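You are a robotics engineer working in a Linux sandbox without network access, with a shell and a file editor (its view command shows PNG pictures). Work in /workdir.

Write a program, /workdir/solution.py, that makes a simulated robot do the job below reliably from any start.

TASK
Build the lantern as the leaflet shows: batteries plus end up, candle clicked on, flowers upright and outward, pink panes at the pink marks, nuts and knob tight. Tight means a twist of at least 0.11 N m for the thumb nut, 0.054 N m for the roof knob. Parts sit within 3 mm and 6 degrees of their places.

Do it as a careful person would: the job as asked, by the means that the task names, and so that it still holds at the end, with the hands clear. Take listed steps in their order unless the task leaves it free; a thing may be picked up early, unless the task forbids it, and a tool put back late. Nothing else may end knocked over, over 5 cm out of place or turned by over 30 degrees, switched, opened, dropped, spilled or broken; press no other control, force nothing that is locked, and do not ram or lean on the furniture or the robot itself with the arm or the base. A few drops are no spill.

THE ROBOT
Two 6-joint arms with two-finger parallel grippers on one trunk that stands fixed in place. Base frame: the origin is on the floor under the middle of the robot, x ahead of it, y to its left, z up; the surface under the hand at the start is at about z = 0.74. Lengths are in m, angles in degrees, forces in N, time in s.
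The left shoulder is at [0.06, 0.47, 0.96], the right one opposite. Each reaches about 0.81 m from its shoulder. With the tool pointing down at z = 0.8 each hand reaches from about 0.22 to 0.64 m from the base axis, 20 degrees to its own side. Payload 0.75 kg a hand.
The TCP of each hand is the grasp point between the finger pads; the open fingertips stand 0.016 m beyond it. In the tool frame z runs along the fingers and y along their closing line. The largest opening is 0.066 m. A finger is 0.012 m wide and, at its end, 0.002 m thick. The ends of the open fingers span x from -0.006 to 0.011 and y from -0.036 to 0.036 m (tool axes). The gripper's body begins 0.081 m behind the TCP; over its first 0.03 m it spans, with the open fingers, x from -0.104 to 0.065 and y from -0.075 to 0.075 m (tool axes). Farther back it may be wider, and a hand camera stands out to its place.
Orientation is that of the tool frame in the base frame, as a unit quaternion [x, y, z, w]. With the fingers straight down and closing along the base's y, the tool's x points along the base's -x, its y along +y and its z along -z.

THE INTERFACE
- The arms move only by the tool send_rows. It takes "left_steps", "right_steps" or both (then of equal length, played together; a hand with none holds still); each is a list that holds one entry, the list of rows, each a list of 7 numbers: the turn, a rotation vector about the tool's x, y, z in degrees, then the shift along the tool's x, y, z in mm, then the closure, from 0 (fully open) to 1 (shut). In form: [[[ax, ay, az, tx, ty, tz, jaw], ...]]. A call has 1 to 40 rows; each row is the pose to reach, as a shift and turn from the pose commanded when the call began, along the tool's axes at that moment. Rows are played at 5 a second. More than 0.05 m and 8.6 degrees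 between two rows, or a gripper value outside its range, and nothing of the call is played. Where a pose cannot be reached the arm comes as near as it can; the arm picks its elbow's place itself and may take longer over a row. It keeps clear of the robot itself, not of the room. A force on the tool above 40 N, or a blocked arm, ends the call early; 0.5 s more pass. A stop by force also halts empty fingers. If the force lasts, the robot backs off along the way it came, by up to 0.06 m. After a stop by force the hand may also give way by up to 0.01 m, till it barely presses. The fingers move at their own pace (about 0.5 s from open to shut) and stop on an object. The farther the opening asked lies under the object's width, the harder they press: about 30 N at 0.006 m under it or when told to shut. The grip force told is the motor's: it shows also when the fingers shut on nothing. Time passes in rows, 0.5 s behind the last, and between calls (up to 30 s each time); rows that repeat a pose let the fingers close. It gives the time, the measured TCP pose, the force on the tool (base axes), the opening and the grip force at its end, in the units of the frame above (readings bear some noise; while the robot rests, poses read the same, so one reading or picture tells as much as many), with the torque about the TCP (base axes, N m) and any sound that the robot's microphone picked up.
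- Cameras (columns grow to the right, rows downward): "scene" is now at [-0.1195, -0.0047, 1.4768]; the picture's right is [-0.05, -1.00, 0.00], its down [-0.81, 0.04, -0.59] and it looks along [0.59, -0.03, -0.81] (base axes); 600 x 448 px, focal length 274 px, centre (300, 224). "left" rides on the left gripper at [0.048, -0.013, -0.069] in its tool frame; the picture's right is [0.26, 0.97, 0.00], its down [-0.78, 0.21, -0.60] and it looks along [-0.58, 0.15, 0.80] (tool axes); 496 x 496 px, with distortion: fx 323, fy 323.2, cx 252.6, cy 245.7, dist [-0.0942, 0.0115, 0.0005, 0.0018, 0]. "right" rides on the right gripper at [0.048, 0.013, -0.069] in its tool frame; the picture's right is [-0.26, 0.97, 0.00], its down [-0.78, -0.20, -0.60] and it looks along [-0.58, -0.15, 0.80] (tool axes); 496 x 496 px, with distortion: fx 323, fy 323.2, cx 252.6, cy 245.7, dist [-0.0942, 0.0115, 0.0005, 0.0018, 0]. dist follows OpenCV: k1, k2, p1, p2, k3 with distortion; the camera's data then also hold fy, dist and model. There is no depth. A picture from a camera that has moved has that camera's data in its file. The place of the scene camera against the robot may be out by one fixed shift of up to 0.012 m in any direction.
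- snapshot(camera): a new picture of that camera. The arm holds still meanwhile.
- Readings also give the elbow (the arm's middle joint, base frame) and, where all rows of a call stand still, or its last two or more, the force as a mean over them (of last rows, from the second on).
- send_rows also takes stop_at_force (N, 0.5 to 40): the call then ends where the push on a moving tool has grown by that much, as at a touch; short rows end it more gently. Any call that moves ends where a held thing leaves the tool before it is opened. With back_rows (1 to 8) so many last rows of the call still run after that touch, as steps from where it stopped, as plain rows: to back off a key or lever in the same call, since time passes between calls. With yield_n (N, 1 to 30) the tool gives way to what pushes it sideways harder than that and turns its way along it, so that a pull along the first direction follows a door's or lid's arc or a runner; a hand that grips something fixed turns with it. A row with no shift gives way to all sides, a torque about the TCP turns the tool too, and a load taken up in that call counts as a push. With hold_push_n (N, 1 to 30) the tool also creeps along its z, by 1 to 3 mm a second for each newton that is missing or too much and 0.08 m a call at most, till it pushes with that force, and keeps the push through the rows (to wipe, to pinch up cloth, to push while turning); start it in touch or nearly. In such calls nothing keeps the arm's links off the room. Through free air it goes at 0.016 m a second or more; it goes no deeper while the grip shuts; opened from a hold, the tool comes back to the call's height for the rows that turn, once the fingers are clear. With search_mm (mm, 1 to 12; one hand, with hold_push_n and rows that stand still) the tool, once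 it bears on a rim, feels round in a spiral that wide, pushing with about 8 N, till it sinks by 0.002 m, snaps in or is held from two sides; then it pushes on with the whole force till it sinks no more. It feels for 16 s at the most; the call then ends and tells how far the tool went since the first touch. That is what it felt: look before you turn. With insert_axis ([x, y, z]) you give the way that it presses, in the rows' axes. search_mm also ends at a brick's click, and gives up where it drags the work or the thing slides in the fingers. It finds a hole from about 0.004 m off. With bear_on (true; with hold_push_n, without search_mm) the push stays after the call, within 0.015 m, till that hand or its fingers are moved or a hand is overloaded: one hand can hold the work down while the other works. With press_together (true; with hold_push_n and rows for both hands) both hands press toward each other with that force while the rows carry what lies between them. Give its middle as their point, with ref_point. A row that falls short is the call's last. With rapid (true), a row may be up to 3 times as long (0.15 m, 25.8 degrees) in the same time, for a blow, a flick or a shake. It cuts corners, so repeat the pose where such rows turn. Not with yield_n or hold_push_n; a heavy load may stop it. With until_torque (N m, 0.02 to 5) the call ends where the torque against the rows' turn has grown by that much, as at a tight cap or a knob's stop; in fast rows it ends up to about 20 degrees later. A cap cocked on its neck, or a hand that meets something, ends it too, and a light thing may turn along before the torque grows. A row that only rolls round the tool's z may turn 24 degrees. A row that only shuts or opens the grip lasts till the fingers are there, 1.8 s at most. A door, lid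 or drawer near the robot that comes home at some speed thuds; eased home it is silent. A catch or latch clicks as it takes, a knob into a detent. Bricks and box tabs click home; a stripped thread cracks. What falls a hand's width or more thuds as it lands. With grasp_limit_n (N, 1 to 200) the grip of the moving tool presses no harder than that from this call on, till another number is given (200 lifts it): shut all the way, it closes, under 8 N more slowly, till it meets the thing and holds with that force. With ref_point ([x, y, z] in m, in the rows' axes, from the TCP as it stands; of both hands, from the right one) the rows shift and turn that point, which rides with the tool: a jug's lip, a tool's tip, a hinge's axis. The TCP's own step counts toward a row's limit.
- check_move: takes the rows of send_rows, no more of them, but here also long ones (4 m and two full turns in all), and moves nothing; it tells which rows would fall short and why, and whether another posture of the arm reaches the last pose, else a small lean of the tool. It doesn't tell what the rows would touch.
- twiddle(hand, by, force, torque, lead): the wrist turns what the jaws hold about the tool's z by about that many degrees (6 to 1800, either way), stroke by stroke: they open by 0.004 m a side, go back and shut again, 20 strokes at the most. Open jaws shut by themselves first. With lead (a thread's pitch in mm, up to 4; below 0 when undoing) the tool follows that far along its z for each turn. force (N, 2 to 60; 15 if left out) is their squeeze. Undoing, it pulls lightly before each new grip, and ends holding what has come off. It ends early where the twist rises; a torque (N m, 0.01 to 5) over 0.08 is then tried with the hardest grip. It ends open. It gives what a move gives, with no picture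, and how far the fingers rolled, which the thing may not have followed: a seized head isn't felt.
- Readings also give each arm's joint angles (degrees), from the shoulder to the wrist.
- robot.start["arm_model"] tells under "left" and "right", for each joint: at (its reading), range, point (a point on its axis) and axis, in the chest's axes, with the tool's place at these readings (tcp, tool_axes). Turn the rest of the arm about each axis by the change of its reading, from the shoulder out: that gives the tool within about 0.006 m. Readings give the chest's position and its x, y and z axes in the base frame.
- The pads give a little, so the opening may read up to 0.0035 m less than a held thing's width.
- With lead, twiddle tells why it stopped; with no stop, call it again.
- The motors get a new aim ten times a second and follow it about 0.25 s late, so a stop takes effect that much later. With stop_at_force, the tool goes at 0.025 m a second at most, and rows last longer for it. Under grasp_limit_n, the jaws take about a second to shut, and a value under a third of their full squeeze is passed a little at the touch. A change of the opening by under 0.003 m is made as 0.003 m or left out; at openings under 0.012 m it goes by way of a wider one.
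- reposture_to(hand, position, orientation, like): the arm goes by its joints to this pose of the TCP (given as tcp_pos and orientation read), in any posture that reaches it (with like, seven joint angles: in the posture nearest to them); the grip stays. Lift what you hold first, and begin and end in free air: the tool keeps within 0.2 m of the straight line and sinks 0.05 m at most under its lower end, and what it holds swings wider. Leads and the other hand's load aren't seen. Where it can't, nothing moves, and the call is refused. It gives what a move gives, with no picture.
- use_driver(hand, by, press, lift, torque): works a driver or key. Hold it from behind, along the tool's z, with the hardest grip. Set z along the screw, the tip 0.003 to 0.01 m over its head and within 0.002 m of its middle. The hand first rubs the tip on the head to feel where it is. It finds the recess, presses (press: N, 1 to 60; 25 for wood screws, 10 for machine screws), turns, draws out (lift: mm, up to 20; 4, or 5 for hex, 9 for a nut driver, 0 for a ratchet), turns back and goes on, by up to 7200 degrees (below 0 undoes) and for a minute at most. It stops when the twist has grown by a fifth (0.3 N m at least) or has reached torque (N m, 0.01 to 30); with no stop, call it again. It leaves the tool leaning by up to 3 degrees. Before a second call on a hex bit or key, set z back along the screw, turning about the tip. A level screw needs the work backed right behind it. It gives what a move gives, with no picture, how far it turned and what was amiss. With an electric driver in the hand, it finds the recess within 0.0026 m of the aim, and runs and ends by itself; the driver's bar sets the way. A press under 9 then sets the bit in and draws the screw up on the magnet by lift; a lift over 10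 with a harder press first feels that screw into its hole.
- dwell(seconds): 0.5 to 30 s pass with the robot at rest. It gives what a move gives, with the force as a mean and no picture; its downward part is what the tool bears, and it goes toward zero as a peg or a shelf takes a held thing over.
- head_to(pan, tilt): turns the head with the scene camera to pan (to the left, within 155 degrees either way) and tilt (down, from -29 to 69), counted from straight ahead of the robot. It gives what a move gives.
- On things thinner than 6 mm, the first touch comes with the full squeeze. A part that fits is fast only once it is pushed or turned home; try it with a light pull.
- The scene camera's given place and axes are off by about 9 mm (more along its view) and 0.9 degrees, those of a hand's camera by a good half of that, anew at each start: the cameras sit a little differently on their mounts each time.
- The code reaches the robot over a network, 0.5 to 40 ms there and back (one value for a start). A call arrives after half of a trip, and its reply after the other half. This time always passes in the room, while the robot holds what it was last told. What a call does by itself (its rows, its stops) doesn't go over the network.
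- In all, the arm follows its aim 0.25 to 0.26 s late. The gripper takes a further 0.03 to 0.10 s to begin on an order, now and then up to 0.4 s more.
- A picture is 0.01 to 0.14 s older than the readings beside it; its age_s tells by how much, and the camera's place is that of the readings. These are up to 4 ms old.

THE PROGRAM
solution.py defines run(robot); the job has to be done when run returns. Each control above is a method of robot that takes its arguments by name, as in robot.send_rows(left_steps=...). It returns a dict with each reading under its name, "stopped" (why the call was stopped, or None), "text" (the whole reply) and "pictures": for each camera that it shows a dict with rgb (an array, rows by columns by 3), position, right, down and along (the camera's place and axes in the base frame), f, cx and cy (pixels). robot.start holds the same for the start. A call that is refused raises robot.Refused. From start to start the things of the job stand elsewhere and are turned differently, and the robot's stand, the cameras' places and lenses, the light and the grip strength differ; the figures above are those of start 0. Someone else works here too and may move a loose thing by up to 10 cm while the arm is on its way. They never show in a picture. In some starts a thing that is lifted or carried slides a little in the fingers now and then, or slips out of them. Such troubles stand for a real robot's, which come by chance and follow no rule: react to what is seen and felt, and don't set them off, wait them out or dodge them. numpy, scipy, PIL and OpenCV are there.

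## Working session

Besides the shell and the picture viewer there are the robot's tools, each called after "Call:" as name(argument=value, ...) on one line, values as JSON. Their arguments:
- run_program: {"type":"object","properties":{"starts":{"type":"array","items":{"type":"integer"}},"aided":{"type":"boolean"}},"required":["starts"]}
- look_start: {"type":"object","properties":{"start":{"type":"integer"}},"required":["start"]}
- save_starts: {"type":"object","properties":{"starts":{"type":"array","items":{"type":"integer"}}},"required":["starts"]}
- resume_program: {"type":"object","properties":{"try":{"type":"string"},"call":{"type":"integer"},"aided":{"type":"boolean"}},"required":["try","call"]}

Start 0 reads:
t: 0.0
left_tcp_pos: [0.3398, 0.0931, 1.0361]
left_orientation: [0.002, 1.0, 0.006, -0.005]
left_ft_force: [0.5, -0.6, -0.6]
left_wrist_torque: [0.0, 0.03, 0.0]
left_finger_gap: 0.066
left_grasp_force: 0.1
left_joint angles: [53.4, 23.3, 0.0, 62.1, 0.1, 95.5, 53.1]
left_elbow: [0.164, 0.3309, 1.2121]
right_tcp_pos: [0.3025, -0.1832, 1.0965]
right_orientation: [-0.001, 1.0, -0.005, -0.004]
right_ft_force: [0.7, 0.4, 0.0]
right_wrist_torque: [0.01, -0.01, -0.01]
right_finger_gap: 0.066
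right_grasp_force: 0.1
right_joint angles: [49.8, 4.2, 0.0, 77.9, 0.0, 98.7, 49.6]
right_elbow: [0.1121, -0.4079, 1.255]
chest position: [0.0001, -0.0001, 0.96]
chest axes: [[1.0, 0.0, 0.0], [0.0, 1.0, 0.0], [0.0, 0.0, 1.0]]
head pan, tilt: [-3.1, 54.0]
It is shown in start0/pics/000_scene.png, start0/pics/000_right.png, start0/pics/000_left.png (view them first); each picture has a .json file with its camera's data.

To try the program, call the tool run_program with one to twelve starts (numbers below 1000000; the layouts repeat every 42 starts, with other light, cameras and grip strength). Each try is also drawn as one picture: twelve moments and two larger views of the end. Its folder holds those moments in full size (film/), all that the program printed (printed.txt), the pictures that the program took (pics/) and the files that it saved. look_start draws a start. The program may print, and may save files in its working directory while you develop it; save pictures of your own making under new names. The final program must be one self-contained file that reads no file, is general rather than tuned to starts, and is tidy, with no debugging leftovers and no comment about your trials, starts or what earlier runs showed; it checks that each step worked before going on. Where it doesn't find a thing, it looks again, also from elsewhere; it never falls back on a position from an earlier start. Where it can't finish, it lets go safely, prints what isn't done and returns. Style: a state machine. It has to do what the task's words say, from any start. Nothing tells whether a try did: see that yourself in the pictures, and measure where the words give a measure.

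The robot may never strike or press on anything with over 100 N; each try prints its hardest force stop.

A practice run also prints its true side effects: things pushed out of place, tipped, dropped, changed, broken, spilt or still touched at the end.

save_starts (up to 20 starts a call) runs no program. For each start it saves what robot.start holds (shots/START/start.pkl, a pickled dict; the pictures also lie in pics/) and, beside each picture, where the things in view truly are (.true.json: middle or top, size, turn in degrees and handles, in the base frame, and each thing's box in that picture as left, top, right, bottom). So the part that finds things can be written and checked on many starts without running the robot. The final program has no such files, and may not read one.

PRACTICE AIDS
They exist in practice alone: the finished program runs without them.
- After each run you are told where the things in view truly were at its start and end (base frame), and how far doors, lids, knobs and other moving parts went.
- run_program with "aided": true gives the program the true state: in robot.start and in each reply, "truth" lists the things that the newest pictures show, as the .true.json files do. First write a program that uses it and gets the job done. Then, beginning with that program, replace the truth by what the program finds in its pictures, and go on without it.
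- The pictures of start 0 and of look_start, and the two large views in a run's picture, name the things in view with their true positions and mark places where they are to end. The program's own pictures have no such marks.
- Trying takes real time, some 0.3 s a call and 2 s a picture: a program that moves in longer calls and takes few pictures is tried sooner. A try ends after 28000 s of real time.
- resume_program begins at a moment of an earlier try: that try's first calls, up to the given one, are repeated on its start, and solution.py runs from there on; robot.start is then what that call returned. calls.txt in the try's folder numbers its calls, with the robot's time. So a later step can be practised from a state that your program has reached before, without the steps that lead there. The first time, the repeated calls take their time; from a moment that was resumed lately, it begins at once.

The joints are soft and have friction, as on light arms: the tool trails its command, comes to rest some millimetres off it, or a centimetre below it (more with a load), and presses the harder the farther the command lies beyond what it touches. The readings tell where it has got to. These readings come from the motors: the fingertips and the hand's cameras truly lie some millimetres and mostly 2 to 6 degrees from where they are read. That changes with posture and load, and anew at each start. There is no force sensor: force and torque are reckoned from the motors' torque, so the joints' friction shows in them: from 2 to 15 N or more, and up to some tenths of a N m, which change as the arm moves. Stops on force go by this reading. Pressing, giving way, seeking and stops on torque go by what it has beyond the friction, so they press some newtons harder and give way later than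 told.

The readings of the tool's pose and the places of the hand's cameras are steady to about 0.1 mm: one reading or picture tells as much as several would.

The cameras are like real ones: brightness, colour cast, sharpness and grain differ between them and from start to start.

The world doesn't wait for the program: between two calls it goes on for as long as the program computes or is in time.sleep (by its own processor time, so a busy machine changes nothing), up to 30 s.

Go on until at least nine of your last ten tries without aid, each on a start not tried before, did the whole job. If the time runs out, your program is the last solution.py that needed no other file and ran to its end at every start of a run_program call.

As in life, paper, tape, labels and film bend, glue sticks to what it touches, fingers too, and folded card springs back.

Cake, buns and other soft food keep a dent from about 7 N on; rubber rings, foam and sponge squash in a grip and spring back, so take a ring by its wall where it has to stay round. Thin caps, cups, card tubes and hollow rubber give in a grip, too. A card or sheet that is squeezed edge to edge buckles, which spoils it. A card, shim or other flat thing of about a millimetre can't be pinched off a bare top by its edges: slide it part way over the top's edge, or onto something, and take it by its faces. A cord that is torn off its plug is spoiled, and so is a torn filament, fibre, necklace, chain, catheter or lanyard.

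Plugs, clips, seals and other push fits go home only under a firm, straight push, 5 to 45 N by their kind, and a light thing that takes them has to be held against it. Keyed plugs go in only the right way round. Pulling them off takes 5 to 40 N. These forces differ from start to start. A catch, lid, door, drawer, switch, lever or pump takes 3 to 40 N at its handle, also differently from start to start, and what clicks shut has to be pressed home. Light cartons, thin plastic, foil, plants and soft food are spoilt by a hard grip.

```bash
cd /workdir; ls -laR . | head -100; nproc; free -g; python3 -c "import numpy, scipy, cv2, PIL; print(numpy.__version__, scipy.__version__, cv2.__version__, PIL.__version__)"; python3 --version
```

```text
.:
total 16
drwxr-xr-x  4 agent agent 4096 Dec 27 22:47 .
drwxr-xr-x 22 root  root  4096 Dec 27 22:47 ..
drwxr-xr-x  2 agent agent 4096 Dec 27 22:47 pics
drwxr-xr-x  3 agent agent 4096 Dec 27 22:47 start0

./pics:
total 8
drwxr-xr-x 2 agent agent 4096 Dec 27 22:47 .
drwxr-xr-x 4 agent agent 4096 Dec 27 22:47 ..

./start0:
total 12
drwxr-xr-x 3 agent agent 4096 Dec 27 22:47 .
drwxr-xr-x 4 agent agent 4096 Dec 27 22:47 ..
drwxr-xr-x 2 agent agent 4096 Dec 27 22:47 pics

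./start0/pics:
total 1036
drwxr-xr-x 2 agent agent   4096 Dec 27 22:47 .
drwxr-xr-x 3 agent agent   4096 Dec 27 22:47 ..
-rw-r--r-- 1 agent agent    275 Jan  1  1970 000_left.json
-rw-r--r-- 1 agent agent 334719 Jan  1  1970 000_left.png
-rw-r--r-- 1 agent agent    278 Jan  1  1970 000_right.json
-rw-r--r-- 1 agent agent 337523 Jan  1  1970 000_right.png
-rw-r--r-- 1 agent agent    199 Jan  1  1970 000_scene.json
-rw-r--r-- 1 agent agent 364541 Jan  1  1970 000_scene.png
2
               total        used        free      shared  buff/cache   available
Mem:               3           0           3           0           0           3
Swap:              0           0           0
2.3.5 1.16.1 4.12.0 12.3.0
Python 3.13.15
```

View /workdir/start0/pics/000_scene.png

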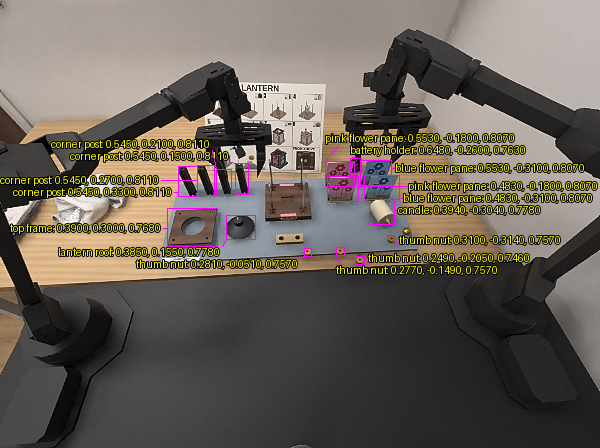

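View /workdir/start0/pics/000_right.png

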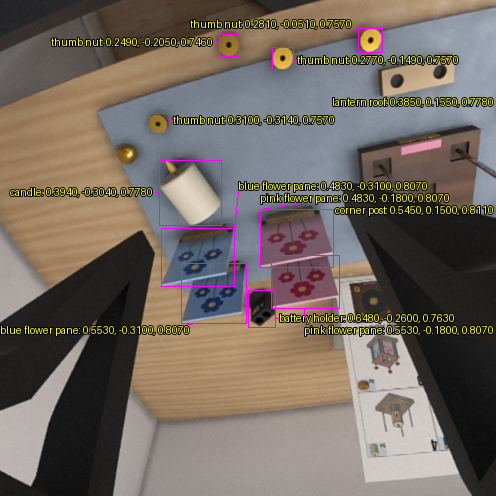

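View /workdir/start0/pics/000_left.png

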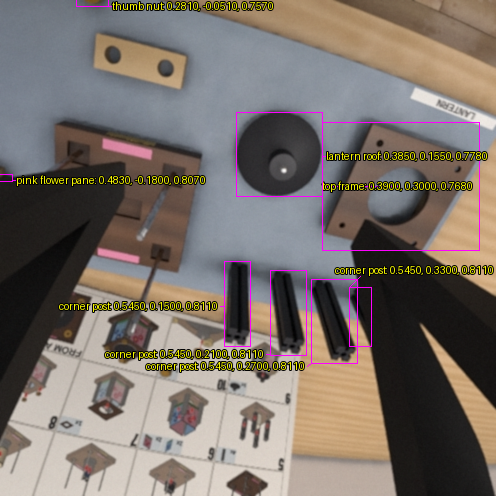

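Call:
save_starts(starts=[0,1,2,3,4,5,6,7,8,9,10,11,12,13,14,15,16,17,18,19])

```text
shots/0: start.pkl, pics/000_scene.true.json, pics/000_right.true.json, pics/000_left.true.json
shots/1: start.pkl, pics/000_scene.true.json, pics/000_right.true.json, pics/000_left.true.json
shots/2: start.pkl, pics/000_scene.true.json, pics/000_right.true.json, pics/000_left.true.json
shots/3: start.pkl, pics/000_scene.true.json, pics/000_right.true.json, pics/000_left.true.json
shots/4: start.pkl, pics/000_scene.true.json, pics/000_right.true.json, pics/000_left.true.json
shots/5: start.pkl, pics/000_scene.true.json, pics/000_right.true.json, pics/000_left.true.json
shots/6: start.pkl, pics/000_scene.true.json, pics/000_right.true.json, pics/000_left.true.json
shots/7: start.pkl, pics/000_scene.true.json, pics/000_right.true.json, pics/000_left.true.json
shots/8: start.pkl, pics/000_scene.true.json, pics/000_right.true.json, pics/000_left.true.json
shots/9: start.pkl, pics/000_scene.true.json, pics/000_right.true.json, pics/000_left.true.json
shots/10: start.pkl, pics/000_scene.true.json, pics/000_right.true.json, pics/000_left.true.json
shots/11: start.pkl, pics/000_scene.true.json, pics/000_right.true.json, pics/000_left.true.json
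shots/12: start.pkl, pics/000_scene.true.json, pics/000_right.true.json, pics/000_left.true.json
shots/13: start.pkl, pics/000_scene.true.json, pics/000_right.true.json, pics/000_left.true.json
shots/14: start.pkl, pics/000_scene.true.json, pics/000_right.true.json, pics/000_left.true.json
shots/15: start.pkl, pics/000_scene.true.json, pics/000_right.true.json, pics/000_left.true.json
shots/16: start.pkl, pics/000_scene.true.json, pics/000_right.true.json, pics/000_left.true.json
shots/17: start.pkl, pics/000_scene.true.json, pics/000_right.true.json, pics/000_left.true.json
shots/18: start.pkl, pics/000_scene.true.json, pics/000_right.true.json, pics/000_left.true.json
shots/19: start.pkl, pics/000_scene.true.json, pics/000_right.true.json, pics/000_left.true.json
```

```bash
cd /workdir; cat start0/pics/*.json; ls -R shots | head -40
```

```text
{"position": [0.2937, 0.0795, 1.1058], "right": [-0.2504, 0.968, 0.0161], "down": [0.7831, 0.1928, 0.5912], "along": [0.5692, 0.1606, -0.8063], "f": 323.0, "cx": 252.6, "cy": 245.7, "fy": 323.2, "dist": [-0.0942, 0.0115, 0.0005, 0.0018, 0], "model": "radial", "age_s": 0.038}{"position": [0.2554, -0.1699, 1.165], "right": [0.2541, 0.9672, -0.0112], "down": [0.7808, -0.1983, 0.5924], "along": [0.5707, -0.1592, -0.8056], "f": 323.0, "cx": 252.6, "cy": 245.7, "fy": 323.2, "dist": [-0.0942, 0.0115, 0.0005, 0.0018, 0], "model": "radial", "age_s": 0.037}{"position": [-0.1195, -0.0047, 1.4768], "right": [-0.0543, -0.9985, 0.0], "down": [-0.8083, 0.044, -0.5871], "along": [0.5862, -0.0319, -0.8095], "f": 273.9, "cx": 300.0, "cy": 224.0, "age_s": 0.04}shots:
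0
1
10
11
12
13
14
15
16
17
18
19
2
3
4
5
6
7
8
9

shots/0:
pics
start.pkl

shots/0/pics:
000_left.json
000_left.png
000_left.true.json
000_right.json
000_right.png
000_right.true.json
000_scene.json
000_scene.png
000_scene.true.json

shots/1:
pics
start.pkl
```

```bash
cd /workdir; cat shots/0/pics/000_scene.true.json; echo; python3 -c "
import pickle
d=pickle.load(open('shots/0/start.pkl','rb'))
for k,v in d.items():
    if k=='pictures':
        for c,p in v.items():
            print(c,{kk:(vv if kk!='rgb' else vv.shape) for kk,vv in p.items()})
    else: print(k,repr(v))
"
```

```text
{"time_s": 0.0, "things": [{"name": "battery holder", "centre": [0.648, -0.26, 0.763], "size": [0.054, 0.054, 0.046], "yaw": 127.0, "tilt": 0, "foot_top_z": [0.74, 0.786], "box": [350, 158, 361, 173]}, {"name": "corner post", "centre": [0.545, 0.15, 0.811], "size": [0.022, 0.022, 0.12], "yaw": -90.0, "tilt": 0, "foot_top_z": [0.751, 0.871], "box": [235, 163, 248, 194]}, {"name": "corner post", "centre": [0.545, 0.21, 0.811], "size": [0.022, 0.022, 0.12], "yaw": -90.0, "tilt": 0, "foot_top_z": [0.751, 0.871], "box": [216, 169, 231, 195]}, {"name": "corner post", "centre": [0.545, 0.27, 0.811], "size": [0.022, 0.022, 0.12], "yaw": -90.0, "tilt": 0, "foot_top_z": [0.751, 0.871], "box": [197, 165, 214, 195]}, {"name": "corner post", "centre": [0.545, 0.33, 0.811], "size": [0.022, 0.022, 0.12], "yaw": -90.0, "tilt": 0, "foot_top_z": [0.751, 0.871], "box": [178, 166, 197, 196]}, {"name": "pink flower pane", "centre": [0.553, -0.18, 0.807], "size": [0.087, 0.003, 0.113], "yaw": -90.0, "tilt": 2, "foot_top_z": [0.751, 0.864], "box": [325, 161, 354, 186]}, {"name": "blue flower pane", "centre": [0.553, -0.31, 0.807], "size": [0.087, 0.003, 0.113], "yaw": -90.0, "tilt": 2, "foot_top_z": [0.751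, 0.864], "box": [360, 160, 391, 185]}, {"name": "pink flower pane", "centre": [0.483, -0.18, 0.807], "size": [0.087, 0.003, 0.113], "yaw": -90.0, "tilt": 2, "foot_top_z": [0.751, 0.864], "box": [327, 176, 358, 201]}, {"name": "blue flower pane", "centre": [0.483, -0.31, 0.807], "size": [0.087, 0.003, 0.113], "yaw": -90.0, "tilt": 2, "foot_top_z": [0.751, 0.864], "box": [364, 175, 399, 199]}, {"name": "top frame", "centre": [0.39, 0.3, 0.768], "size": [0.132, 0.132, 0.006], "yaw": -90.0, "tilt": 0, "foot_top_z": [0.765, 0.771], "box": [167, 208, 217, 246]}, {"name": "lantern roof", "centre": [0.385, 0.155, 0.778], "size": [0.092, 0.092, 0.055], "yaw": -90.0, "tilt": 0, "foot_top_z": [0.751, 0.806], "box": [226, 215, 255, 239]}, {"name": "candle", "centre": [0.394, -0.304, 0.778], "size": [0.054, 0.054, 0.085], "yaw": -74.0, "tilt": 90, "foot_top_z": [0.742, 0.814], "box": [369, 199, 394, 224]}, {"name": "thumb nut", "centre": [0.281, -0.051, 0.757], "size": [0.023, 0.023, 0.012], "yaw": -53.0, "tilt": 0, "foot_top_z": [0.751, 0.763], "box": [304, 248, 311, 256]}, {"name": "thumb nut", "centre": [0.277, -0.149, 0.757], "size": [0.023, 0.023, 0.012], "yaw": -68.0, "tilt": 0, "foot_top_z": [0.751, 0.763], "box": [336, 247, 344, 255]}, {"name": "thumb nut", "centre": [0.249, -0.205, 0.746], "size": [0.023, 0.023, 0.012], "yaw": 11.0, "tilt": 0, "foot_top_z": [0.74, 0.752], "box": [355, 256, 364, 264]}, {"name": "thumb nut", "centre": [0.31, -0.314, 0.757], "size": [0.023, 0.023, 0.012], "yaw": 146.0, "tilt": 0, "foot_top_z": [0.751, 0.763], "box": [387, 235, 395, 243]}]}
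stopped None
text 't: 0.0\nleft_tcp_pos: [0.3398, 0.0931, 1.0361]\nleft_orientation: [0.002, 1.0, 0.006, -0.005]\nleft_ft_force: [0.5, -0.6, -0.6]\nleft_wrist_torque: [0.0, 0.03, 0.0]\nleft_finger_gap: 0.066\nleft_grasp_force: 0.1\nleft_joint angles: [53.4, 23.3, 0.0, 62.1, 0.1, 95.5, 53.1]\nleft_elbow: [0.164, 0.3309, 1.2121]\nright_tcp_pos: [0.3025, -0.1832, 1.0965]\nright_orientation: [-0.001, 1.0, -0.005, -0.004]\nright_ft_force: [0.7, 0.4, 0.0]\nright_wrist_torque: [0.01, -0.01, -0.01]\nright_finger_gap: 0.066\nright_grasp_force: 0.1\nright_joint angles: [49.8, 4.2, 0.0, 77.9, 0.0, 98.7, 49.6]\nright_elbow: [0.1121, -0.4079, 1.255]\nchest position: [0.0001, -0.0001, 0.96]\nchest axes: [[1.0, 0.0, 0.0], [0.0, 1.0, 0.0], [0.0, 0.0, 1.0]]\nhead pan, tilt: [-3.1, 54.0]'
t 0.0
left_tcp_pos [0.3398, 0.0931, 1.0361]
left_orientation [0.002, 1.0, 0.006, -0.005]
left_ft_force [0.5, -0.6, -0.6]
left_wrist_torque [0.0, 0.03, 0.0]
left_finger_gap 0.066
left_grasp_force 0.1
left_joint angles [53.4, 23.3, 0.0, 62.1, 0.1, 95.5, 53.1]
left_elbow [0.164, 0.3309, 1.2121]
right_tcp_pos [0.3025, -0.1832, 1.0965]
right_orientation [-0.001, 1.0, -0.005, -0.004]
right_ft_force [0.7, 0.4, 0.0]
right_wrist_torque [0.01, -0.01, -0.01]
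right_finger_gap 0.066
right_grasp_force 0.1
right_joint angles [49.8, 4.2, 0.0, 77.9, 0.0, 98.7, 49.6]
right_elbow [0.1121, -0.4079, 1.255]
chest position [0.0001, -0.0001, 0.96]
chest axes [[1.0, 0.0, 0.0], [0.0, 1.0, 0.0], [0.0, 0.0, 1.0]]
head pan, tilt [-3.1, 54.0]
scene {'position': array([-0.1195, -0.0047,  1.4768]), 'right': array([-0.0543, -0.9985,  0.    ]), 'down': array([-0.8083,  0.044 , -0.5871]), 'along': array([ 0.5862, -0.0319, -0.8095]), 'f': 273.9, 'cx': 300.0, 'cy': 224.0, 'age_s': 0.04, 'rgb': (448, 600, 3)}
right {'position': array([ 0.2554, -0.1699,  1.165 ]), 'right': array([ 0.2541,  0.9672, -0.0112]), 'down': array([ 0.7808, -0.1983,  0.5924]), 'along': array([ 0.5707, -0.1592, -0.8056]), 'f': 323.0, 'cx': 252.6, 'cy': 245.7, 'fy': 323.2, 'dist': array([-0.0942,  0.0115,  0.0005,  0.0018,  0.    ]), 'model': 'radial', 'age_s': 0.037, 'rgb': (496, 496, 3)}
left {'position': array([0.2937, 0.0795, 1.1058]), 'right': array([-0.2504,  0.968 ,  0.0161]), 'down': array([0.7831, 0.1928, 0.5912]), 'along': array([ 0.5692,  0.1606, -0.8063]), 'f': 323.0, 'cx': 252.6, 'cy': 245.7, 'fy': 323.2, 'dist': array([-0.0942,  0.0115,  0.0005,  0.0018,  0.    ]), 'model': 'radial', 'age_s': 0.038, 'rgb': (496, 496, 3)}
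arm_model {'left': {'at': [53.37, 23.34, 0.0, 62.09, 0.12, 95.54, 53.05], 'range': [[-175.0, 175.0], [-104.0, 70.0], [0.0, 0.0], [2.0, 178.0], [-175.0, 175.0], [-105.0, 126.0], [-175.0, 175.0]], 'point': [[0.06, 0.47, -0.0481], [0.06, 0.47, 0.0], [0.06, 0.47, 0.0], [0.1635, 0.3307, 0.2519], [0.2825, 0.1707, 0.2678], [0.342, 0.0907, 0.2758], [0.3407, 0.092, 0.171]], 'axis': [[0.0, 0.0, -1.0], [0.8025, 0.5967, 0.0], [0.0, 0.0, 0.0], [0.8025, 0.5967, 0.0], [-0.5948, 0.8, -0.0797], [0.8026, 0.5965, -0.002], [0.0118, -0.0124, 0.9999]], 'slides': [False, False, False, False, False, False, False], 'tcp': [0.3397, 0.0932, 0.076], 'tool_axes': [[-0.9999, 0.0049, 0.011], [0.005, 0.9999, 0.0124], [-0.011, 0.0124, -0.9999]]}, 'right': {'at': [49.81, 4.16, 0.0, 77.94, -0.01, 98.74, 49.62], 'range': [[-175.0, 175.0], [-104.0, 70.0], [0.0, 0.0], [2.0, 178.0], [-175.0, 175.0], [-105.0, 126.0], [-175.0, 175.0]], 'point': [[0.06, -0.47, -0.048], [0.06, -0.47, 0.0], [0.06, -0.47, 0.0], [0.1124, -0.408, 0.2949], [0.2402, -0.2567, 0.3224], [0.3041, -0.181, 0.3361], [0.3032, -0.1822, 0.2314]], 'axis': [[0.0, 0.0, 1.0], [-0.7639, 0.6453, 0.0], [0.0, 0.0, 0.0], [-0.7639, 0.6453, 0.0], [0.6392, 0.7566, 0.1375], [-0.7639, 0.6454, -0.0003], [-0.0092, -0.0113, -0.9999]], 'slides': [False, False, False, False, False, False, False], 'tcp': [0.3024, -0.1833, 0.1364], 'tool_axes': [[-1.0, -0.0025, 0.0084], [-0.0026, 0.9999, -0.0112], [-0.0084, -0.0113, -0.9999]]}}
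```

Call:
save_starts(starts=[20,21,22,23,24,25,26,27,28,29,30,31,32,33,34,35,36,37,38,39])

```text
shots/20: start.pkl, pics/000_scene.true.json, pics/000_right.true.json, pics/000_left.true.json
shots/21: start.pkl, pics/000_scene.true.json, pics/000_right.true.json, pics/000_left.true.json
shots/22: start.pkl, pics/000_scene.true.json, pics/000_right.true.json, pics/000_left.true.json
shots/23: start.pkl, pics/000_scene.true.json, pics/000_right.true.json, pics/000_left.true.json
shots/24: start.pkl, pics/000_scene.true.json, pics/000_right.true.json, pics/000_left.true.json
shots/25: start.pkl, pics/000_scene.true.json, pics/000_right.true.json, pics/000_left.true.json
shots/26: start.pkl, pics/000_scene.true.json, pics/000_right.true.json, pics/000_left.true.json
shots/27: start.pkl, pics/000_scene.true.json, pics/000_right.true.json, pics/000_left.true.json
shots/28: start.pkl, pics/000_scene.true.json, pics/000_right.true.json, pics/000_left.true.json
shots/29: start.pkl, pics/000_scene.true.json, pics/000_right.true.json, pics/000_left.true.json
shots/30: start.pkl, pics/000_scene.true.json, pics/000_right.true.json, pics/000_left.true.json
shots/31: start.pkl, pics/000_scene.true.json, pics/000_right.true.json, pics/000_left.true.json
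shots/32: start.pkl, pics/000_scene.true.json, pics/000_right.true.json, pics/000_left.true.json
shots/33: start.pkl, pics/000_scene.true.json, pics/000_right.true.json, pics/000_left.true.json
shots/34: start.pkl, pics/000_scene.true.json, pics/000_right.true.json, pics/000_left.true.json
shots/35: start.pkl, pics/000_scene.true.json, pics/000_right.true.json, pics/000_left.true.json
shots/36: start.pkl, pics/000_scene.true.json, pics/000_right.true.json, pics/000_left.true.json
shots/37: start.pkl, pics/000_scene.true.json, pics/000_right.true.json, pics/000_left.true.json
shots/38: start.pkl, pics/000_scene.true.json, pics/000_right.true.json, pics/000_left.true.json
shots/39: start.pkl, pics/000_scene.true.json, pics/000_right.true.json, pics/000_left.true.json
```

```bash
cd /workdir; python3 -c "
import json,glob
for s in range(40):
    th={}
    for c in ['scene','left','right']:
        d=json.load(open(f'shots/{s}/pics/000_{c}.true.json'))
        for t in d['things']:
            th[(t['name'],tuple(t['centre']))]=t
    if s<14:
        print('---',s)
        for k in sorted(th):
            t=th[k]
            print('  ',t['name'],t['centre'],t['size'],t['yaw'],t['tilt'],t['foot_top_z'],{kk:v for kk,v in t.items() if kk not in ('name','centre','size','yaw','tilt','foot_top_z','box')})
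"
```

```text
--- 0
   battery holder [0.648, -0.26, 0.763] [0.054, 0.054, 0.046] 127.0 0 [0.74, 0.786] {}
   blue flower pane [0.483, -0.31, 0.807] [0.087, 0.003, 0.113] -90.0 2 [0.751, 0.864] {}
   blue flower pane [0.553, -0.31, 0.807] [0.087, 0.003, 0.113] -90.0 2 [0.751, 0.864] {}
   candle [0.394, -0.304, 0.778] [0.054, 0.054, 0.085] -74.0 90 [0.742, 0.814] {}
   corner post [0.545, 0.15, 0.811] [0.022, 0.022, 0.12] -90.0 0 [0.751, 0.871] {}
   corner post [0.545, 0.21, 0.811] [0.022, 0.022, 0.12] -90.0 0 [0.751, 0.871] {}
   corner post [0.545, 0.27, 0.811] [0.022, 0.022, 0.12] -90.0 0 [0.751, 0.871] {}
   corner post [0.545, 0.33, 0.811] [0.022, 0.022, 0.12] -90.0 0 [0.751, 0.871] {}
   lantern roof [0.385, 0.155, 0.778] [0.092, 0.092, 0.055] -90.0 0 [0.751, 0.806] {}
   pink flower pane [0.483, -0.18, 0.807] [0.087, 0.003, 0.113] -90.0 2 [0.751, 0.864] {}
   pink flower pane [0.553, -0.18, 0.807] [0.087, 0.003, 0.113] -90.0 2 [0.751, 0.864] {}
   thumb nut [0.249, -0.205, 0.746] [0.023, 0.023, 0.012] 11.0 0 [0.74, 0.752] {}
   thumb nut [0.277, -0.149, 0.757] [0.023, 0.023, 0.012] -68.0 0 [0.751, 0.763] {}
   thumb nut [0.281, -0.051, 0.757] [0.023, 0.023, 0.012] -53.0 0 [0.751, 0.763] {}
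   thumb nut [0.31, -0.314, 0.757] [0.023, 0.023, 0.012] 146.0 0 [0.751, 0.763] {}
   top frame [0.39, 0.3, 0.768] [0.132, 0.132, 0.006] -90.0 0 [0.765, 0.771] {}
--- 1
   battery [0.291, -0.039, 0.776] [0.014, 0.014, 0.05] 176.0 0 [0.751, 0.801] {}
   battery holder [0.258, -0.101, 0.765] [0.054, 0.054, 0.046] -89.0 12 [0.737, 0.793] {}
   blue flower pane [0.483, -0.31, 0.807] [0.087, 0.003, 0.113] -90.0 2 [0.751, 0.864] {}
   blue flower pane [0.553, -0.31, 0.807] [0.087, 0.003, 0.113] -90.0 2 [0.751, 0.864] {}
   candle [0.428, -0.239, 0.778] [0.054, 0.054, 0.085] -64.0 90 [0.744, 0.812] {}
   corner post [0.545, 0.15, 0.811] [0.022, 0.022, 0.12] -90.0 0 [0.751, 0.871] {}
   corner post [0.545, 0.21, 0.811] [0.022, 0.022, 0.12] -90.0 0 [0.751, 0.871] {}
   corner post [0.545, 0.27, 0.811] [0.022, 0.022, 0.12] -90.0 0 [0.751, 0.871] {}
   corner post [0.545, 0.33, 0.811] [0.022, 0.022, 0.12] -90.0 0 [0.751, 0.871] {}
   lantern roof [0.313, 0.142, 0.778] [0.092, 0.092, 0.055] -176.0 0 [0.751, 0.806] {}
   pink flower pane [0.483, -0.18, 0.807] [0.087, 0.003, 0.113] -90.0 2 [0.751, 0.864] {}
   pink flower pane [0.553, -0.18, 0.807] [0.087, 0.003, 0.113] -90.0 2 [0.751, 0.864] {}
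   thumb nut [0.294, -0.258, 0.757] [0.023, 0.023, 0.012] 10.0 0 [0.751, 0.763] {}
   thumb nut [0.339, -0.163, 0.757] [0.023, 0.023, 0.012] 40.0 0 [0.751, 0.763] {}
   thumb nut [0.386, -0.107, 0.757] [0.023, 0.023, 0.012] -4.0 0 [0.751, 0.763] {}
   top frame [0.39, 0.3, 0.768] [0.132, 0.132, 0.006] -90.0 0 [0.765, 0.771] {}
--- 2
   battery [0.247, -0.266, 0.747] [0.014, 0.014, 0.05] 92.0 90 [0.737, 0.757] {}
   battery [0.584, 0.186, 0.776] [0.014, 0.014, 0.05] -161.0 0 [0.751, 0.801] {}
   battery holder [0.301, -0.343, 0.774] [0.054, 0.054, 0.046] 4.0 0 [0.751, 0.797] {}
   blue flower pane [0.483, -0.31, 0.807] [0.087, 0.003, 0.113] -90.0 2 [0.751, 0.864] {}
   blue flower pane [0.553, -0.31, 0.807] [0.087, 0.003, 0.113] -90.0 2 [0.751, 0.864] {}
   candle [0.425, -0.294, 0.778] [0.054, 0.054, 0.085] -49.0 90 [0.75, 0.806] {}
   corner post [0.545, 0.15, 0.811] [0.022, 0.022, 0.12] -90.0 0 [0.751, 0.871] {}
   corner post [0.545, 0.21, 0.811] [0.022, 0.022, 0.12] -90.0 0 [0.751, 0.871] {}
   corner post [0.545, 0.27, 0.811] [0.022, 0.022, 0.12] -90.0 0 [0.751, 0.871] {}
   corner post [0.545, 0.33, 0.811] [0.022, 0.022, 0.12] -90.0 0 [0.751, 0.871] {}
   lantern roof [0.325, 0.148, 0.778] [0.092, 0.092, 0.055] -79.0 0 [0.751, 0.806] {}
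   pink flower pane [0.483, -0.18, 0.807] [0.087, 0.003, 0.113] -90.0 2 [0.751, 0.864] {}
   pink flower pane [0.553, -0.18, 0.807] [0.087, 0.003, 0.113] -90.0 2 [0.751, 0.864] {}
   thumb nut [0.25, -0.136, 0.746] [0.023, 0.023, 0.012] 110.0 0 [0.74, 0.752] {}
   thumb nut [0.265, -0.198, 0.749] [0.023, 0.023, 0.012] -122.0 32 [0.735, 0.762] {}
   top frame [0.39, 0.3, 0.768] [0.132, 0.132, 0.006] -90.0 0 [0.765, 0.771] {}
--- 3
   battery [0.377, -0.21, 0.776] [0.014, 0.014, 0.05] 122.0 0 [0.751, 0.801] {}
   battery [0.409, -0.347, 0.776] [0.014, 0.014, 0.05] 77.0 0 [0.751, 0.801] {}
   battery holder [0.441, -0.179, 0.774] [0.054, 0.054, 0.046] 87.0 0 [0.751, 0.797] {}
   blue flower pane [0.533, -0.36, 0.807] [0.087, 0.003, 0.113] -90.0 2 [0.751, 0.864] {}
   blue flower pane [0.603, -0.36, 0.807] [0.087, 0.003, 0.113] -90.0 2 [0.751, 0.864] {}
   candle [0.455, -0.295, 0.793] [0.054, 0.054, 0.085] 90.0 0 [0.751, 0.836] {}
   corner post [0.595, 0.1, 0.811] [0.022, 0.022, 0.12] -90.0 0 [0.751, 0.871] {}
   corner post [0.595, 0.16, 0.811] [0.022, 0.022, 0.12] -90.0 0 [0.751, 0.871] {}
   corner post [0.595, 0.22, 0.811] [0.022, 0.022, 0.12] -90.0 0 [0.751, 0.871] {}
   corner post [0.595, 0.28, 0.811] [0.022, 0.022, 0.12] -90.0 0 [0.751, 0.871] {}
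   lantern roof [0.369, 0.05, 0.778] [0.092, 0.092, 0.055] 96.0 0 [0.751, 0.806] {}
   pink flower pane [0.533, -0.23, 0.807] [0.087, 0.003, 0.113] -90.0 2 [0.751, 0.864] {}
   pink flower pane [0.603, -0.23, 0.807] [0.087, 0.003, 0.113] -90.0 2 [0.751, 0.864] {}
   thumb nut [0.301, -0.272, 0.746] [0.023, 0.023, 0.012] -128.0 0 [0.74, 0.752] {}
   thumb nut [0.315, -0.178, 0.752] [0.023, 0.023, 0.012] 92.0 90 [0.739, 0.764] {}
   top frame [0.44, 0.25, 0.768] [0.132, 0.132, 0.006] -90.0 0 [0.765, 0.771] {}
--- 4
   battery [0.415, -0.339, 0.776] [0.014, 0.014, 0.05] -174.0 0 [0.751, 0.801] {}
   battery [0.605, -0.13, 0.765] [0.014, 0.014, 0.05] 124.0 0 [0.74, 0.79] {}
   battery holder [0.405, -0.15, 0.774] [0.054, 0.054, 0.046] -90.0 0 [0.751, 0.797] {}
   blue flower pane [0.483, -0.31, 0.807] [0.087, 0.003, 0.113] -90.0 2 [0.751, 0.864] {}
   blue flower pane [0.553, -0.31, 0.807] [0.087, 0.003, 0.113] -90.0 2 [0.751, 0.864] {}
   candle [0.405, -0.245, 0.793] [0.054, 0.054, 0.085] 90.0 0 [0.751, 0.836] {}
   corner post [0.545, 0.15, 0.811] [0.022, 0.022, 0.12] -90.0 0 [0.751, 0.871] {}
   corner post [0.545, 0.21, 0.811] [0.022, 0.022, 0.12] -90.0 0 [0.751, 0.871] {}
   corner post [0.545, 0.27, 0.811] [0.022, 0.022, 0.12] -90.0 0 [0.751, 0.871] {}
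   corner post [0.545, 0.33, 0.811] [0.022, 0.022, 0.12] -90.0 0 [0.751, 0.871] {}
   lantern roof [0.312, 0.159, 0.778] [0.092, 0.092, 0.055] -95.0 0 [0.751, 0.806] {}
   pink flower pane [0.483, -0.18, 0.807] [0.087, 0.003, 0.113] -90.0 2 [0.751, 0.864] {}
   pink flower pane [0.553, -0.18, 0.807] [0.087, 0.003, 0.113] -90.0 2 [0.751, 0.864] {}
   thumb nut [0.261, -0.213, 0.746] [0.023, 0.023, 0.012] 106.0 0 [0.74, 0.752] {}
   thumb nut [0.326, -0.091, 0.757] [0.023, 0.023, 0.012] -140.0 0 [0.751, 0.763] {}
   top frame [0.39, 0.3, 0.768] [0.132, 0.132, 0.006] -90.0 0 [0.765, 0.771] {}
--- 5
   battery [0.287, -0.031, 0.776] [0.014, 0.014, 0.05] 122.0 0 [0.751, 0.801] {}
   battery [0.425, 0.183, 0.776] [0.014, 0.014, 0.05] 151.0 0 [0.751, 0.801] {}
   battery holder [0.398, -0.41, 0.769] [0.054, 0.054, 0.046] 126.0 18 [0.735, 0.802] {}
   blue flower pane [0.483, -0.31, 0.807] [0.087, 0.003, 0.113] -90.0 2 [0.751, 0.864] {}
   blue flower pane [0.553, -0.31, 0.807] [0.087, 0.003, 0.113] -90.0 2 [0.751, 0.864] {}
   candle [0.419, -0.24, 0.778] [0.054, 0.054, 0.085] 58.0 90 [0.743, 0.813] {}
   corner post [0.545, 0.15, 0.811] [0.022, 0.022, 0.12] -90.0 0 [0.751, 0.871] {}
   corner post [0.545, 0.21, 0.811] [0.022, 0.022, 0.12] -90.0 0 [0.751, 0.871] {}
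   corner post [0.545, 0.27, 0.811] [0.022, 0.022, 0.12] -90.0 0 [0.751, 0.871] {}
   corner post [0.545, 0.33, 0.811] [0.022, 0.022, 0.12] -90.0 0 [0.751, 0.871] {}
   lantern roof [0.335, 0.13, 0.778] [0.092, 0.092, 0.055] -5.0 0 [0.751, 0.806] {}
   pink flower pane [0.483, -0.18, 0.807] [0.087, 0.003, 0.113] -90.0 2 [0.751, 0.864] {}
   pink flower pane [0.553, -0.18, 0.807] [0.087, 0.003, 0.113] -90.0 2 [0.751, 0.864] {}
   thumb nut [0.247, -0.104, 0.746] [0.023, 0.023, 0.012] -89.0 0 [0.74, 0.752] {}
   thumb nut [0.36, -0.091, 0.757] [0.023, 0.023, 0.012] -57.0 0 [0.751, 0.763] {}
   top frame [0.39, 0.3, 0.768] [0.132, 0.132, 0.006] -90.0 0 [0.765, 0.771] {}
--- 6
   battery [0.506, 0.201, 0.776] [0.014, 0.014, 0.05] 156.0 0 [0.751, 0.801] {}
   battery holder [0.405, -0.15, 0.774] [0.054, 0.054, 0.046] -90.0 0 [0.751, 0.797] {}
   blue flower pane [0.483, -0.31, 0.807] [0.087, 0.003, 0.113] -90.0 2 [0.751, 0.864] {}
   blue flower pane [0.553, -0.31, 0.807] [0.087, 0.003, 0.113] -90.0 2 [0.751, 0.864] {}
   candle [0.437, -0.283, 0.778] [0.054, 0.054, 0.085] -73.0 90 [0.745, 0.812] {}
   corner post [0.545, 0.15, 0.811] [0.022, 0.022, 0.12] -90.0 0 [0.751, 0.871] {}
   corner post [0.545, 0.21, 0.811] [0.022, 0.022, 0.12] -90.0 0 [0.751, 0.871] {}
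   corner post [0.545, 0.27, 0.811] [0.022, 0.022, 0.12] -90.0 0 [0.751, 0.871] {}
   corner post [0.545, 0.33, 0.811] [0.022, 0.022, 0.12] -90.0 0 [0.751, 0.871] {}
   lantern roof [0.33, 0.153, 0.778] [0.092, 0.092, 0.055] 38.0 0 [0.751, 0.806] {}
   pink flower pane [0.483, -0.18, 0.807] [0.087, 0.003, 0.113] -90.0 2 [0.751, 0.864] {}
   pink flower pane [0.553, -0.18, 0.807] [0.087, 0.003, 0.113] -90.0 2 [0.751, 0.864] {}
   thumb nut [0.276, -0.122, 0.757] [0.023, 0.023, 0.012] -155.0 0 [0.751, 0.763] {}
   thumb nut [0.288, -0.266, 0.757] [0.023, 0.023, 0.012] -67.0 0 [0.751, 0.763] {}
   thumb nut [0.294, -0.187, 0.757] [0.023, 0.023, 0.012] 63.0 0 [0.751, 0.763] {}
   top frame [0.39, 0.3, 0.768] [0.132, 0.132, 0.006] -90.0 0 [0.765, 0.771] {}
--- 7
   battery [0.263, -0.291, 0.765] [0.014, 0.014, 0.05] -14.0 0 [0.74, 0.79] {}
   battery [0.498, 0.195, 0.776] [0.014, 0.014, 0.05] 55.0 0 [0.751, 0.801] {}
   battery holder [0.422, -0.167, 0.774] [0.054, 0.054, 0.046] 137.0 0 [0.751, 0.797] {}
   blue flower pane [0.483, -0.31, 0.807] [0.087, 0.003, 0.113] -90.0 2 [0.751, 0.864] {}
   blue flower pane [0.553, -0.31, 0.807] [0.087, 0.003, 0.113] -90.0 2 [0.751, 0.864] {}
   candle [0.405, -0.245, 0.793] [0.054, 0.054, 0.085] 90.0 0 [0.751, 0.836] {}
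   corner post [0.545, 0.15, 0.811] [0.022, 0.022, 0.12] -90.0 0 [0.751, 0.871] {}
   corner post [0.545, 0.21, 0.811] [0.022, 0.022, 0.12] -90.0 0 [0.751, 0.871] {}
   corner post [0.545, 0.27, 0.811] [0.022, 0.022, 0.12] -90.0 0 [0.751, 0.871] {}
   corner post [0.545, 0.33, 0.811] [0.022, 0.022, 0.12] -90.0 0 [0.751, 0.871] {}
   lantern roof [0.385, 0.155, 0.778] [0.092, 0.092, 0.055] -90.0 0 [0.751, 0.806] {}
   pink flower pane [0.483, -0.18, 0.807] [0.087, 0.003, 0.113] -90.0 2 [0.751, 0.864] {}
   pink flower pane [0.553, -0.18, 0.807] [0.087, 0.003, 0.113] -90.0 2 [0.751, 0.864] {}
   thumb nut [0.251, -0.113, 0.746] [0.023, 0.023, 0.012] 43.0 0 [0.74, 0.752] {}
   thumb nut [0.28, -0.204, 0.757] [0.023, 0.023, 0.012] 27.0 0 [0.751, 0.763] {}
   top frame [0.39, 0.3, 0.768] [0.132, 0.132, 0.006] -90.0 0 [0.765, 0.771] {}
--- 8
   battery [0.305, -0.184, 0.765] [0.014, 0.014, 0.05] -68.0 0 [0.74, 0.79] {}
   battery [0.39, -0.12, 0.776] [0.014, 0.014, 0.05] -2.0 0 [0.751, 0.801] {}
   battery holder [0.352, 0.126, 0.774] [0.054, 0.054, 0.046] 49.0 0 [0.751, 0.797] {}
   blue flower pane [0.533, -0.36, 0.807] [0.087, 0.003, 0.113] -90.0 2 [0.751, 0.864] {}
   blue flower pane [0.603, -0.36, 0.807] [0.087, 0.003, 0.113] -90.0 2 [0.751, 0.864] {}
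   candle [0.457, -0.282, 0.778] [0.054, 0.054, 0.085] -13.0 90 [0.74, 0.816] {}
   corner post [0.595, 0.1, 0.811] [0.022, 0.022, 0.12] -90.0 0 [0.751, 0.871] {}
   corner post [0.595, 0.16, 0.811] [0.022, 0.022, 0.12] -90.0 0 [0.751, 0.871] {}
   corner post [0.595, 0.22, 0.811] [0.022, 0.022, 0.12] -90.0 0 [0.751, 0.871] {}
   corner post [0.595, 0.28, 0.811] [0.022, 0.022, 0.12] -90.0 0 [0.751, 0.871] {}
   lantern roof [0.581, 0.379, 0.77] [0.092, 0.092, 0.055] -11.0 4 [0.739, 0.801] {}
   pink flower pane [0.533, -0.23, 0.807] [0.087, 0.003, 0.113] -90.0 2 [0.751, 0.864] {}
   pink flower pane [0.603, -0.23, 0.807] [0.087, 0.003, 0.113] -90.0 2 [0.751, 0.864] {}
   thumb nut [0.296, -0.075, 0.746] [0.023, 0.023, 0.012] 85.0 0 [0.74, 0.752] {}
   thumb nut [0.31, -0.242, 0.746] [0.023, 0.023, 0.012] 72.0 0 [0.74, 0.752] {}
   top frame [0.44, 0.25, 0.768] [0.132, 0.132, 0.006] -90.0 0 [0.765, 0.771] {}
--- 9
   battery [0.334, -0.129, 0.776] [0.014, 0.014, 0.05] 54.0 0 [0.751, 0.801] {}
   battery [0.673, -0.133, 0.747] [0.014, 0.014, 0.05] 90.0 90 [0.737, 0.757] {}
   battery holder [0.455, -0.15, 0.774] [0.054, 0.054, 0.046] -90.0 0 [0.751, 0.797] {}
   blue flower pane [0.533, -0.31, 0.807] [0.087, 0.003, 0.113] -90.0 2 [0.751, 0.864] {}
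   blue flower pane [0.603, -0.31, 0.807] [0.087, 0.003, 0.113] -90.0 2 [0.751, 0.864] {}
   candle [0.455, -0.245, 0.793] [0.054, 0.054, 0.085] 90.0 0 [0.751, 0.836] {}
   corner post [0.595, 0.15, 0.811] [0.022, 0.022, 0.12] -90.0 0 [0.751, 0.871] {}
   corner post [0.595, 0.21, 0.811] [0.022, 0.022, 0.12] -90.0 0 [0.751, 0.871] {}
   corner post [0.595, 0.27, 0.811] [0.022, 0.022, 0.12] -90.0 0 [0.751, 0.871] {}
   corner post [0.595, 0.33, 0.811] [0.022, 0.022, 0.12] -90.0 0 [0.751, 0.871] {}
   lantern roof [0.387, 0.155, 0.778] [0.092, 0.092, 0.055] 18.0 0 [0.751, 0.806] {}
   pink flower pane [0.533, -0.18, 0.807] [0.087, 0.003, 0.113] -90.0 2 [0.751, 0.864] {}
   pink flower pane [0.603, -0.18, 0.807] [0.087, 0.003, 0.113] -90.0 2 [0.751, 0.864] {}
   thumb nut [0.313, -0.218, 0.751] [0.023, 0.023, 0.012] -94.0 90 [0.735, 0.767] {}
   thumb nut [0.392, -0.067, 0.757] [0.023, 0.023, 0.012] 26.0 0 [0.751, 0.763] {}
   top frame [0.44, 0.3, 0.768] [0.132, 0.132, 0.006] -90.0 0 [0.765, 0.771] {}
--- 10
   battery [0.244, 0.088, 0.765] [0.014, 0.014, 0.05] 60.0 0 [0.74, 0.79] {}
   battery [0.245, -0.232, 0.747] [0.014, 0.014, 0.05] 92.0 90 [0.739, 0.755] {}
   battery holder [0.282, -0.373, 0.774] [0.054, 0.054, 0.046] 111.0 0 [0.751, 0.797] {}
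   blue flower pane [0.483, -0.31, 0.807] [0.087, 0.003, 0.113] -90.0 2 [0.751, 0.864] {}
   blue flower pane [0.553, -0.31, 0.807] [0.087, 0.003, 0.113] -90.0 2 [0.751, 0.864] {}
   candle [0.449, -0.262, 0.778] [0.054, 0.054, 0.085] -53.0 90 [0.74, 0.816] {}
   corner post [0.545, 0.15, 0.811] [0.022, 0.022, 0.12] -90.0 0 [0.751, 0.871] {}
   corner post [0.545, 0.21, 0.811] [0.022, 0.022, 0.12] -90.0 0 [0.751, 0.871] {}
   corner post [0.545, 0.27, 0.811] [0.022, 0.022, 0.12] -90.0 0 [0.751, 0.871] {}
   corner post [0.545, 0.33, 0.811] [0.022, 0.022, 0.12] -90.0 0 [0.751, 0.871] {}
   lantern roof [0.294, 0.163, 0.778] [0.092, 0.092, 0.055] -83.0 0 [0.751, 0.806] {}
   pink flower pane [0.483, -0.18, 0.807] [0.087, 0.003, 0.113] -90.0 2 [0.751, 0.864] {}
   pink flower pane [0.553, -0.18, 0.807] [0.087, 0.003, 0.113] -90.0 2 [0.751, 0.864] {}
   thumb nut [0.283, -0.132, 0.757] [0.023, 0.023, 0.012] -163.0 0 [0.751, 0.763] {}
   thumb nut [0.294, -0.188, 0.757] [0.023, 0.023, 0.012] 125.0 0 [0.751, 0.763] {}
   top frame [0.39, 0.3, 0.768] [0.132, 0.132, 0.006] -90.0 0 [0.765, 0.771] {}
--- 11
   battery [0.239, -0.022, 0.765] [0.014, 0.014, 0.05] -2.0 0 [0.74, 0.79] {}
   battery [0.292, 0.185, 0.776] [0.014, 0.014, 0.05] -116.0 0 [0.751, 0.801] {}
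   battery holder [0.277, -0.125, 0.774] [0.054, 0.054, 0.046] -179.0 0 [0.751, 0.797] {}
   blue flower pane [0.483, -0.31, 0.807] [0.087, 0.003, 0.113] -90.0 2 [0.751, 0.864] {}
   blue flower pane [0.553, -0.31, 0.807] [0.087, 0.003, 0.113] -90.0 2 [0.751, 0.864] {}
   candle [0.405, -0.245, 0.793] [0.054, 0.054, 0.085] 90.0 0 [0.751, 0.836] {}
   corner post [0.545, 0.15, 0.811] [0.022, 0.022, 0.12] -90.0 0 [0.751, 0.871] {}
   corner post [0.545, 0.21, 0.811] [0.022, 0.022, 0.12] -90.0 0 [0.751, 0.871] {}
   corner post [0.545, 0.27, 0.811] [0.022, 0.022, 0.12] -90.0 0 [0.751, 0.871] {}
   corner post [0.545, 0.33, 0.811] [0.022, 0.022, 0.12] -90.0 0 [0.751, 0.871] {}
   lantern roof [0.385, 0.155, 0.778] [0.092, 0.092, 0.055] -90.0 0 [0.751, 0.806] {}
   pink flower pane [0.483, -0.18, 0.807] [0.087, 0.003, 0.113] -90.0 2 [0.751, 0.864] {}
   pink flower pane [0.553, -0.18, 0.807] [0.087, 0.003, 0.113] -90.0 2 [0.751, 0.864] {}
   thumb nut [0.289, -0.199, 0.757] [0.023, 0.023, 0.012] 86.0 0 [0.751, 0.763] {}
   thumb nut [0.349, -0.111, 0.757] [0.023, 0.023, 0.012] -55.0 0 [0.751, 0.763] {}
   top frame [0.39, 0.3, 0.768] [0.132, 0.132, 0.006] -90.0 0 [0.765, 0.771] {}
--- 12
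   battery [0.578, 0.144, 0.776] [0.014, 0.014, 0.05] 82.0 0 [0.751, 0.801] {}
   battery [0.624, -0.111, 0.747] [0.014, 0.014, 0.05] -90.0 90 [0.737, 0.757] {}
   battery holder [0.358, -0.405, 0.77] [0.054, 0.054, 0.046] -122.0 22 [0.734, 0.805] {}
   blue flower pane [0.483, -0.31, 0.807] [0.087, 0.003, 0.113] -90.0 2 [0.751, 0.864] {}
   blue flower pane [0.553, -0.31, 0.807] [0.087, 0.003, 0.113] -90.0 2 [0.751, 0.864] {}
   candle [0.405, -0.245, 0.793] [0.054, 0.054, 0.085] 90.0 0 [0.751, 0.836] {}
   corner post [0.545, 0.15, 0.811] [0.022, 0.022, 0.12] -90.0 0 [0.751, 0.871] {}
   corner post [0.545, 0.21, 0.811] [0.022, 0.022, 0.12] -90.0 0 [0.751, 0.871] {}
   corner post [0.545, 0.27, 0.811] [0.022, 0.022, 0.12] -90.0 0 [0.751, 0.871] {}
   corner post [0.545, 0.33, 0.811] [0.022, 0.022, 0.12] -90.0 0 [0.751, 0.871] {}
   lantern roof [0.308, 0.114, 0.778] [0.092, 0.092, 0.055] -145.0 0 [0.751, 0.806] {}
   pink flower pane [0.483, -0.18, 0.807] [0.087, 0.003, 0.113] -90.0 2 [0.751, 0.864] {}
   pink flower pane [0.553, -0.18, 0.807] [0.087, 0.003, 0.113] -90.0 2 [0.751, 0.864] {}
   thumb nut [0.324, -0.118, 0.757] [0.023, 0.023, 0.012] 153.0 0 [0.751, 0.763] {}
   thumb nut [0.328, -0.201, 0.757] [0.023, 0.023, 0.012] -169.0 0 [0.751, 0.763] {}
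   top frame [0.39, 0.3, 0.768] [0.132, 0.132, 0.006] -90.0 0 [0.765, 0.771] {}
--- 13
   battery [0.264, -0.185, 0.765] [0.014, 0.014, 0.05] 125.0 0 [0.74, 0.79] {}
   battery [0.605, -0.124, 0.765] [0.014, 0.014, 0.05] -123.0 0 [0.74, 0.79] {}
   battery holder [0.261, 0.046, 0.77] [0.054, 0.054, 0.046] -128.0 25 [0.733, 0.807] {}
   blue flower pane [0.483, -0.31, 0.807] [0.087, 0.003, 0.113] -90.0 2 [0.751, 0.864] {}
   blue flower pane [0.553, -0.31, 0.807] [0.087, 0.003, 0.113] -90.0 2 [0.751, 0.864] {}
   candle [0.392, -0.211, 0.778] [0.054, 0.054, 0.085] 156.0 90 [0.742, 0.814] {}
   corner post [0.545, 0.15, 0.811] [0.022, 0.022, 0.12] -90.0 0 [0.751, 0.871] {}
   corner post [0.545, 0.21, 0.811] [0.022, 0.022, 0.12] -90.0 0 [0.751, 0.871] {}
   corner post [0.545, 0.27, 0.811] [0.022, 0.022, 0.12] -90.0 0 [0.751, 0.871] {}
   corner post [0.545, 0.33, 0.811] [0.022, 0.022, 0.12] -90.0 0 [0.751, 0.871] {}
   lantern roof [0.305, 0.163, 0.778] [0.092, 0.092, 0.055] -104.0 0 [0.751, 0.806] {}
   pink flower pane [0.483, -0.18, 0.807] [0.087, 0.003, 0.113] -90.0 2 [0.751, 0.864] {}
   pink flower pane [0.553, -0.18, 0.807] [0.087, 0.003, 0.113] -90.0 2 [0.751, 0.864] {}
   thumb nut [0.325, -0.19, 0.757] [0.023, 0.023, 0.012] 90.0 0 [0.751, 0.763] {}
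   thumb nut [0.335, -0.078, 0.757] [0.023, 0.023, 0.012] 5.0 0 [0.751, 0.763] {}
   top frame [0.39, 0.3, 0.768] [0.132, 0.132, 0.006] -90.0 0 [0.765, 0.771] {}
```

```bash
cd /workdir; mkdir -p v; python3 -c "
import cv2,numpy as np
ims=[]
for s in range(12):
    im=cv2.imread(f'shots/{s}/pics/000_scene.png')[60:300,120:480]
    im=cv2.resize(im,None,fx=1.6,fy=1.6,interpolation=cv2.INTER_CUBIC)
    cv2.putText(im,str(s),(5,25),0,1,(0,0,255),2)
    ims.append(im)
cv2.imwrite('v/a.png',np.vstack([np.hstack(ims[i*3:i*3+3]) for i in range(4)]))
"
```

```text
(no output)
```

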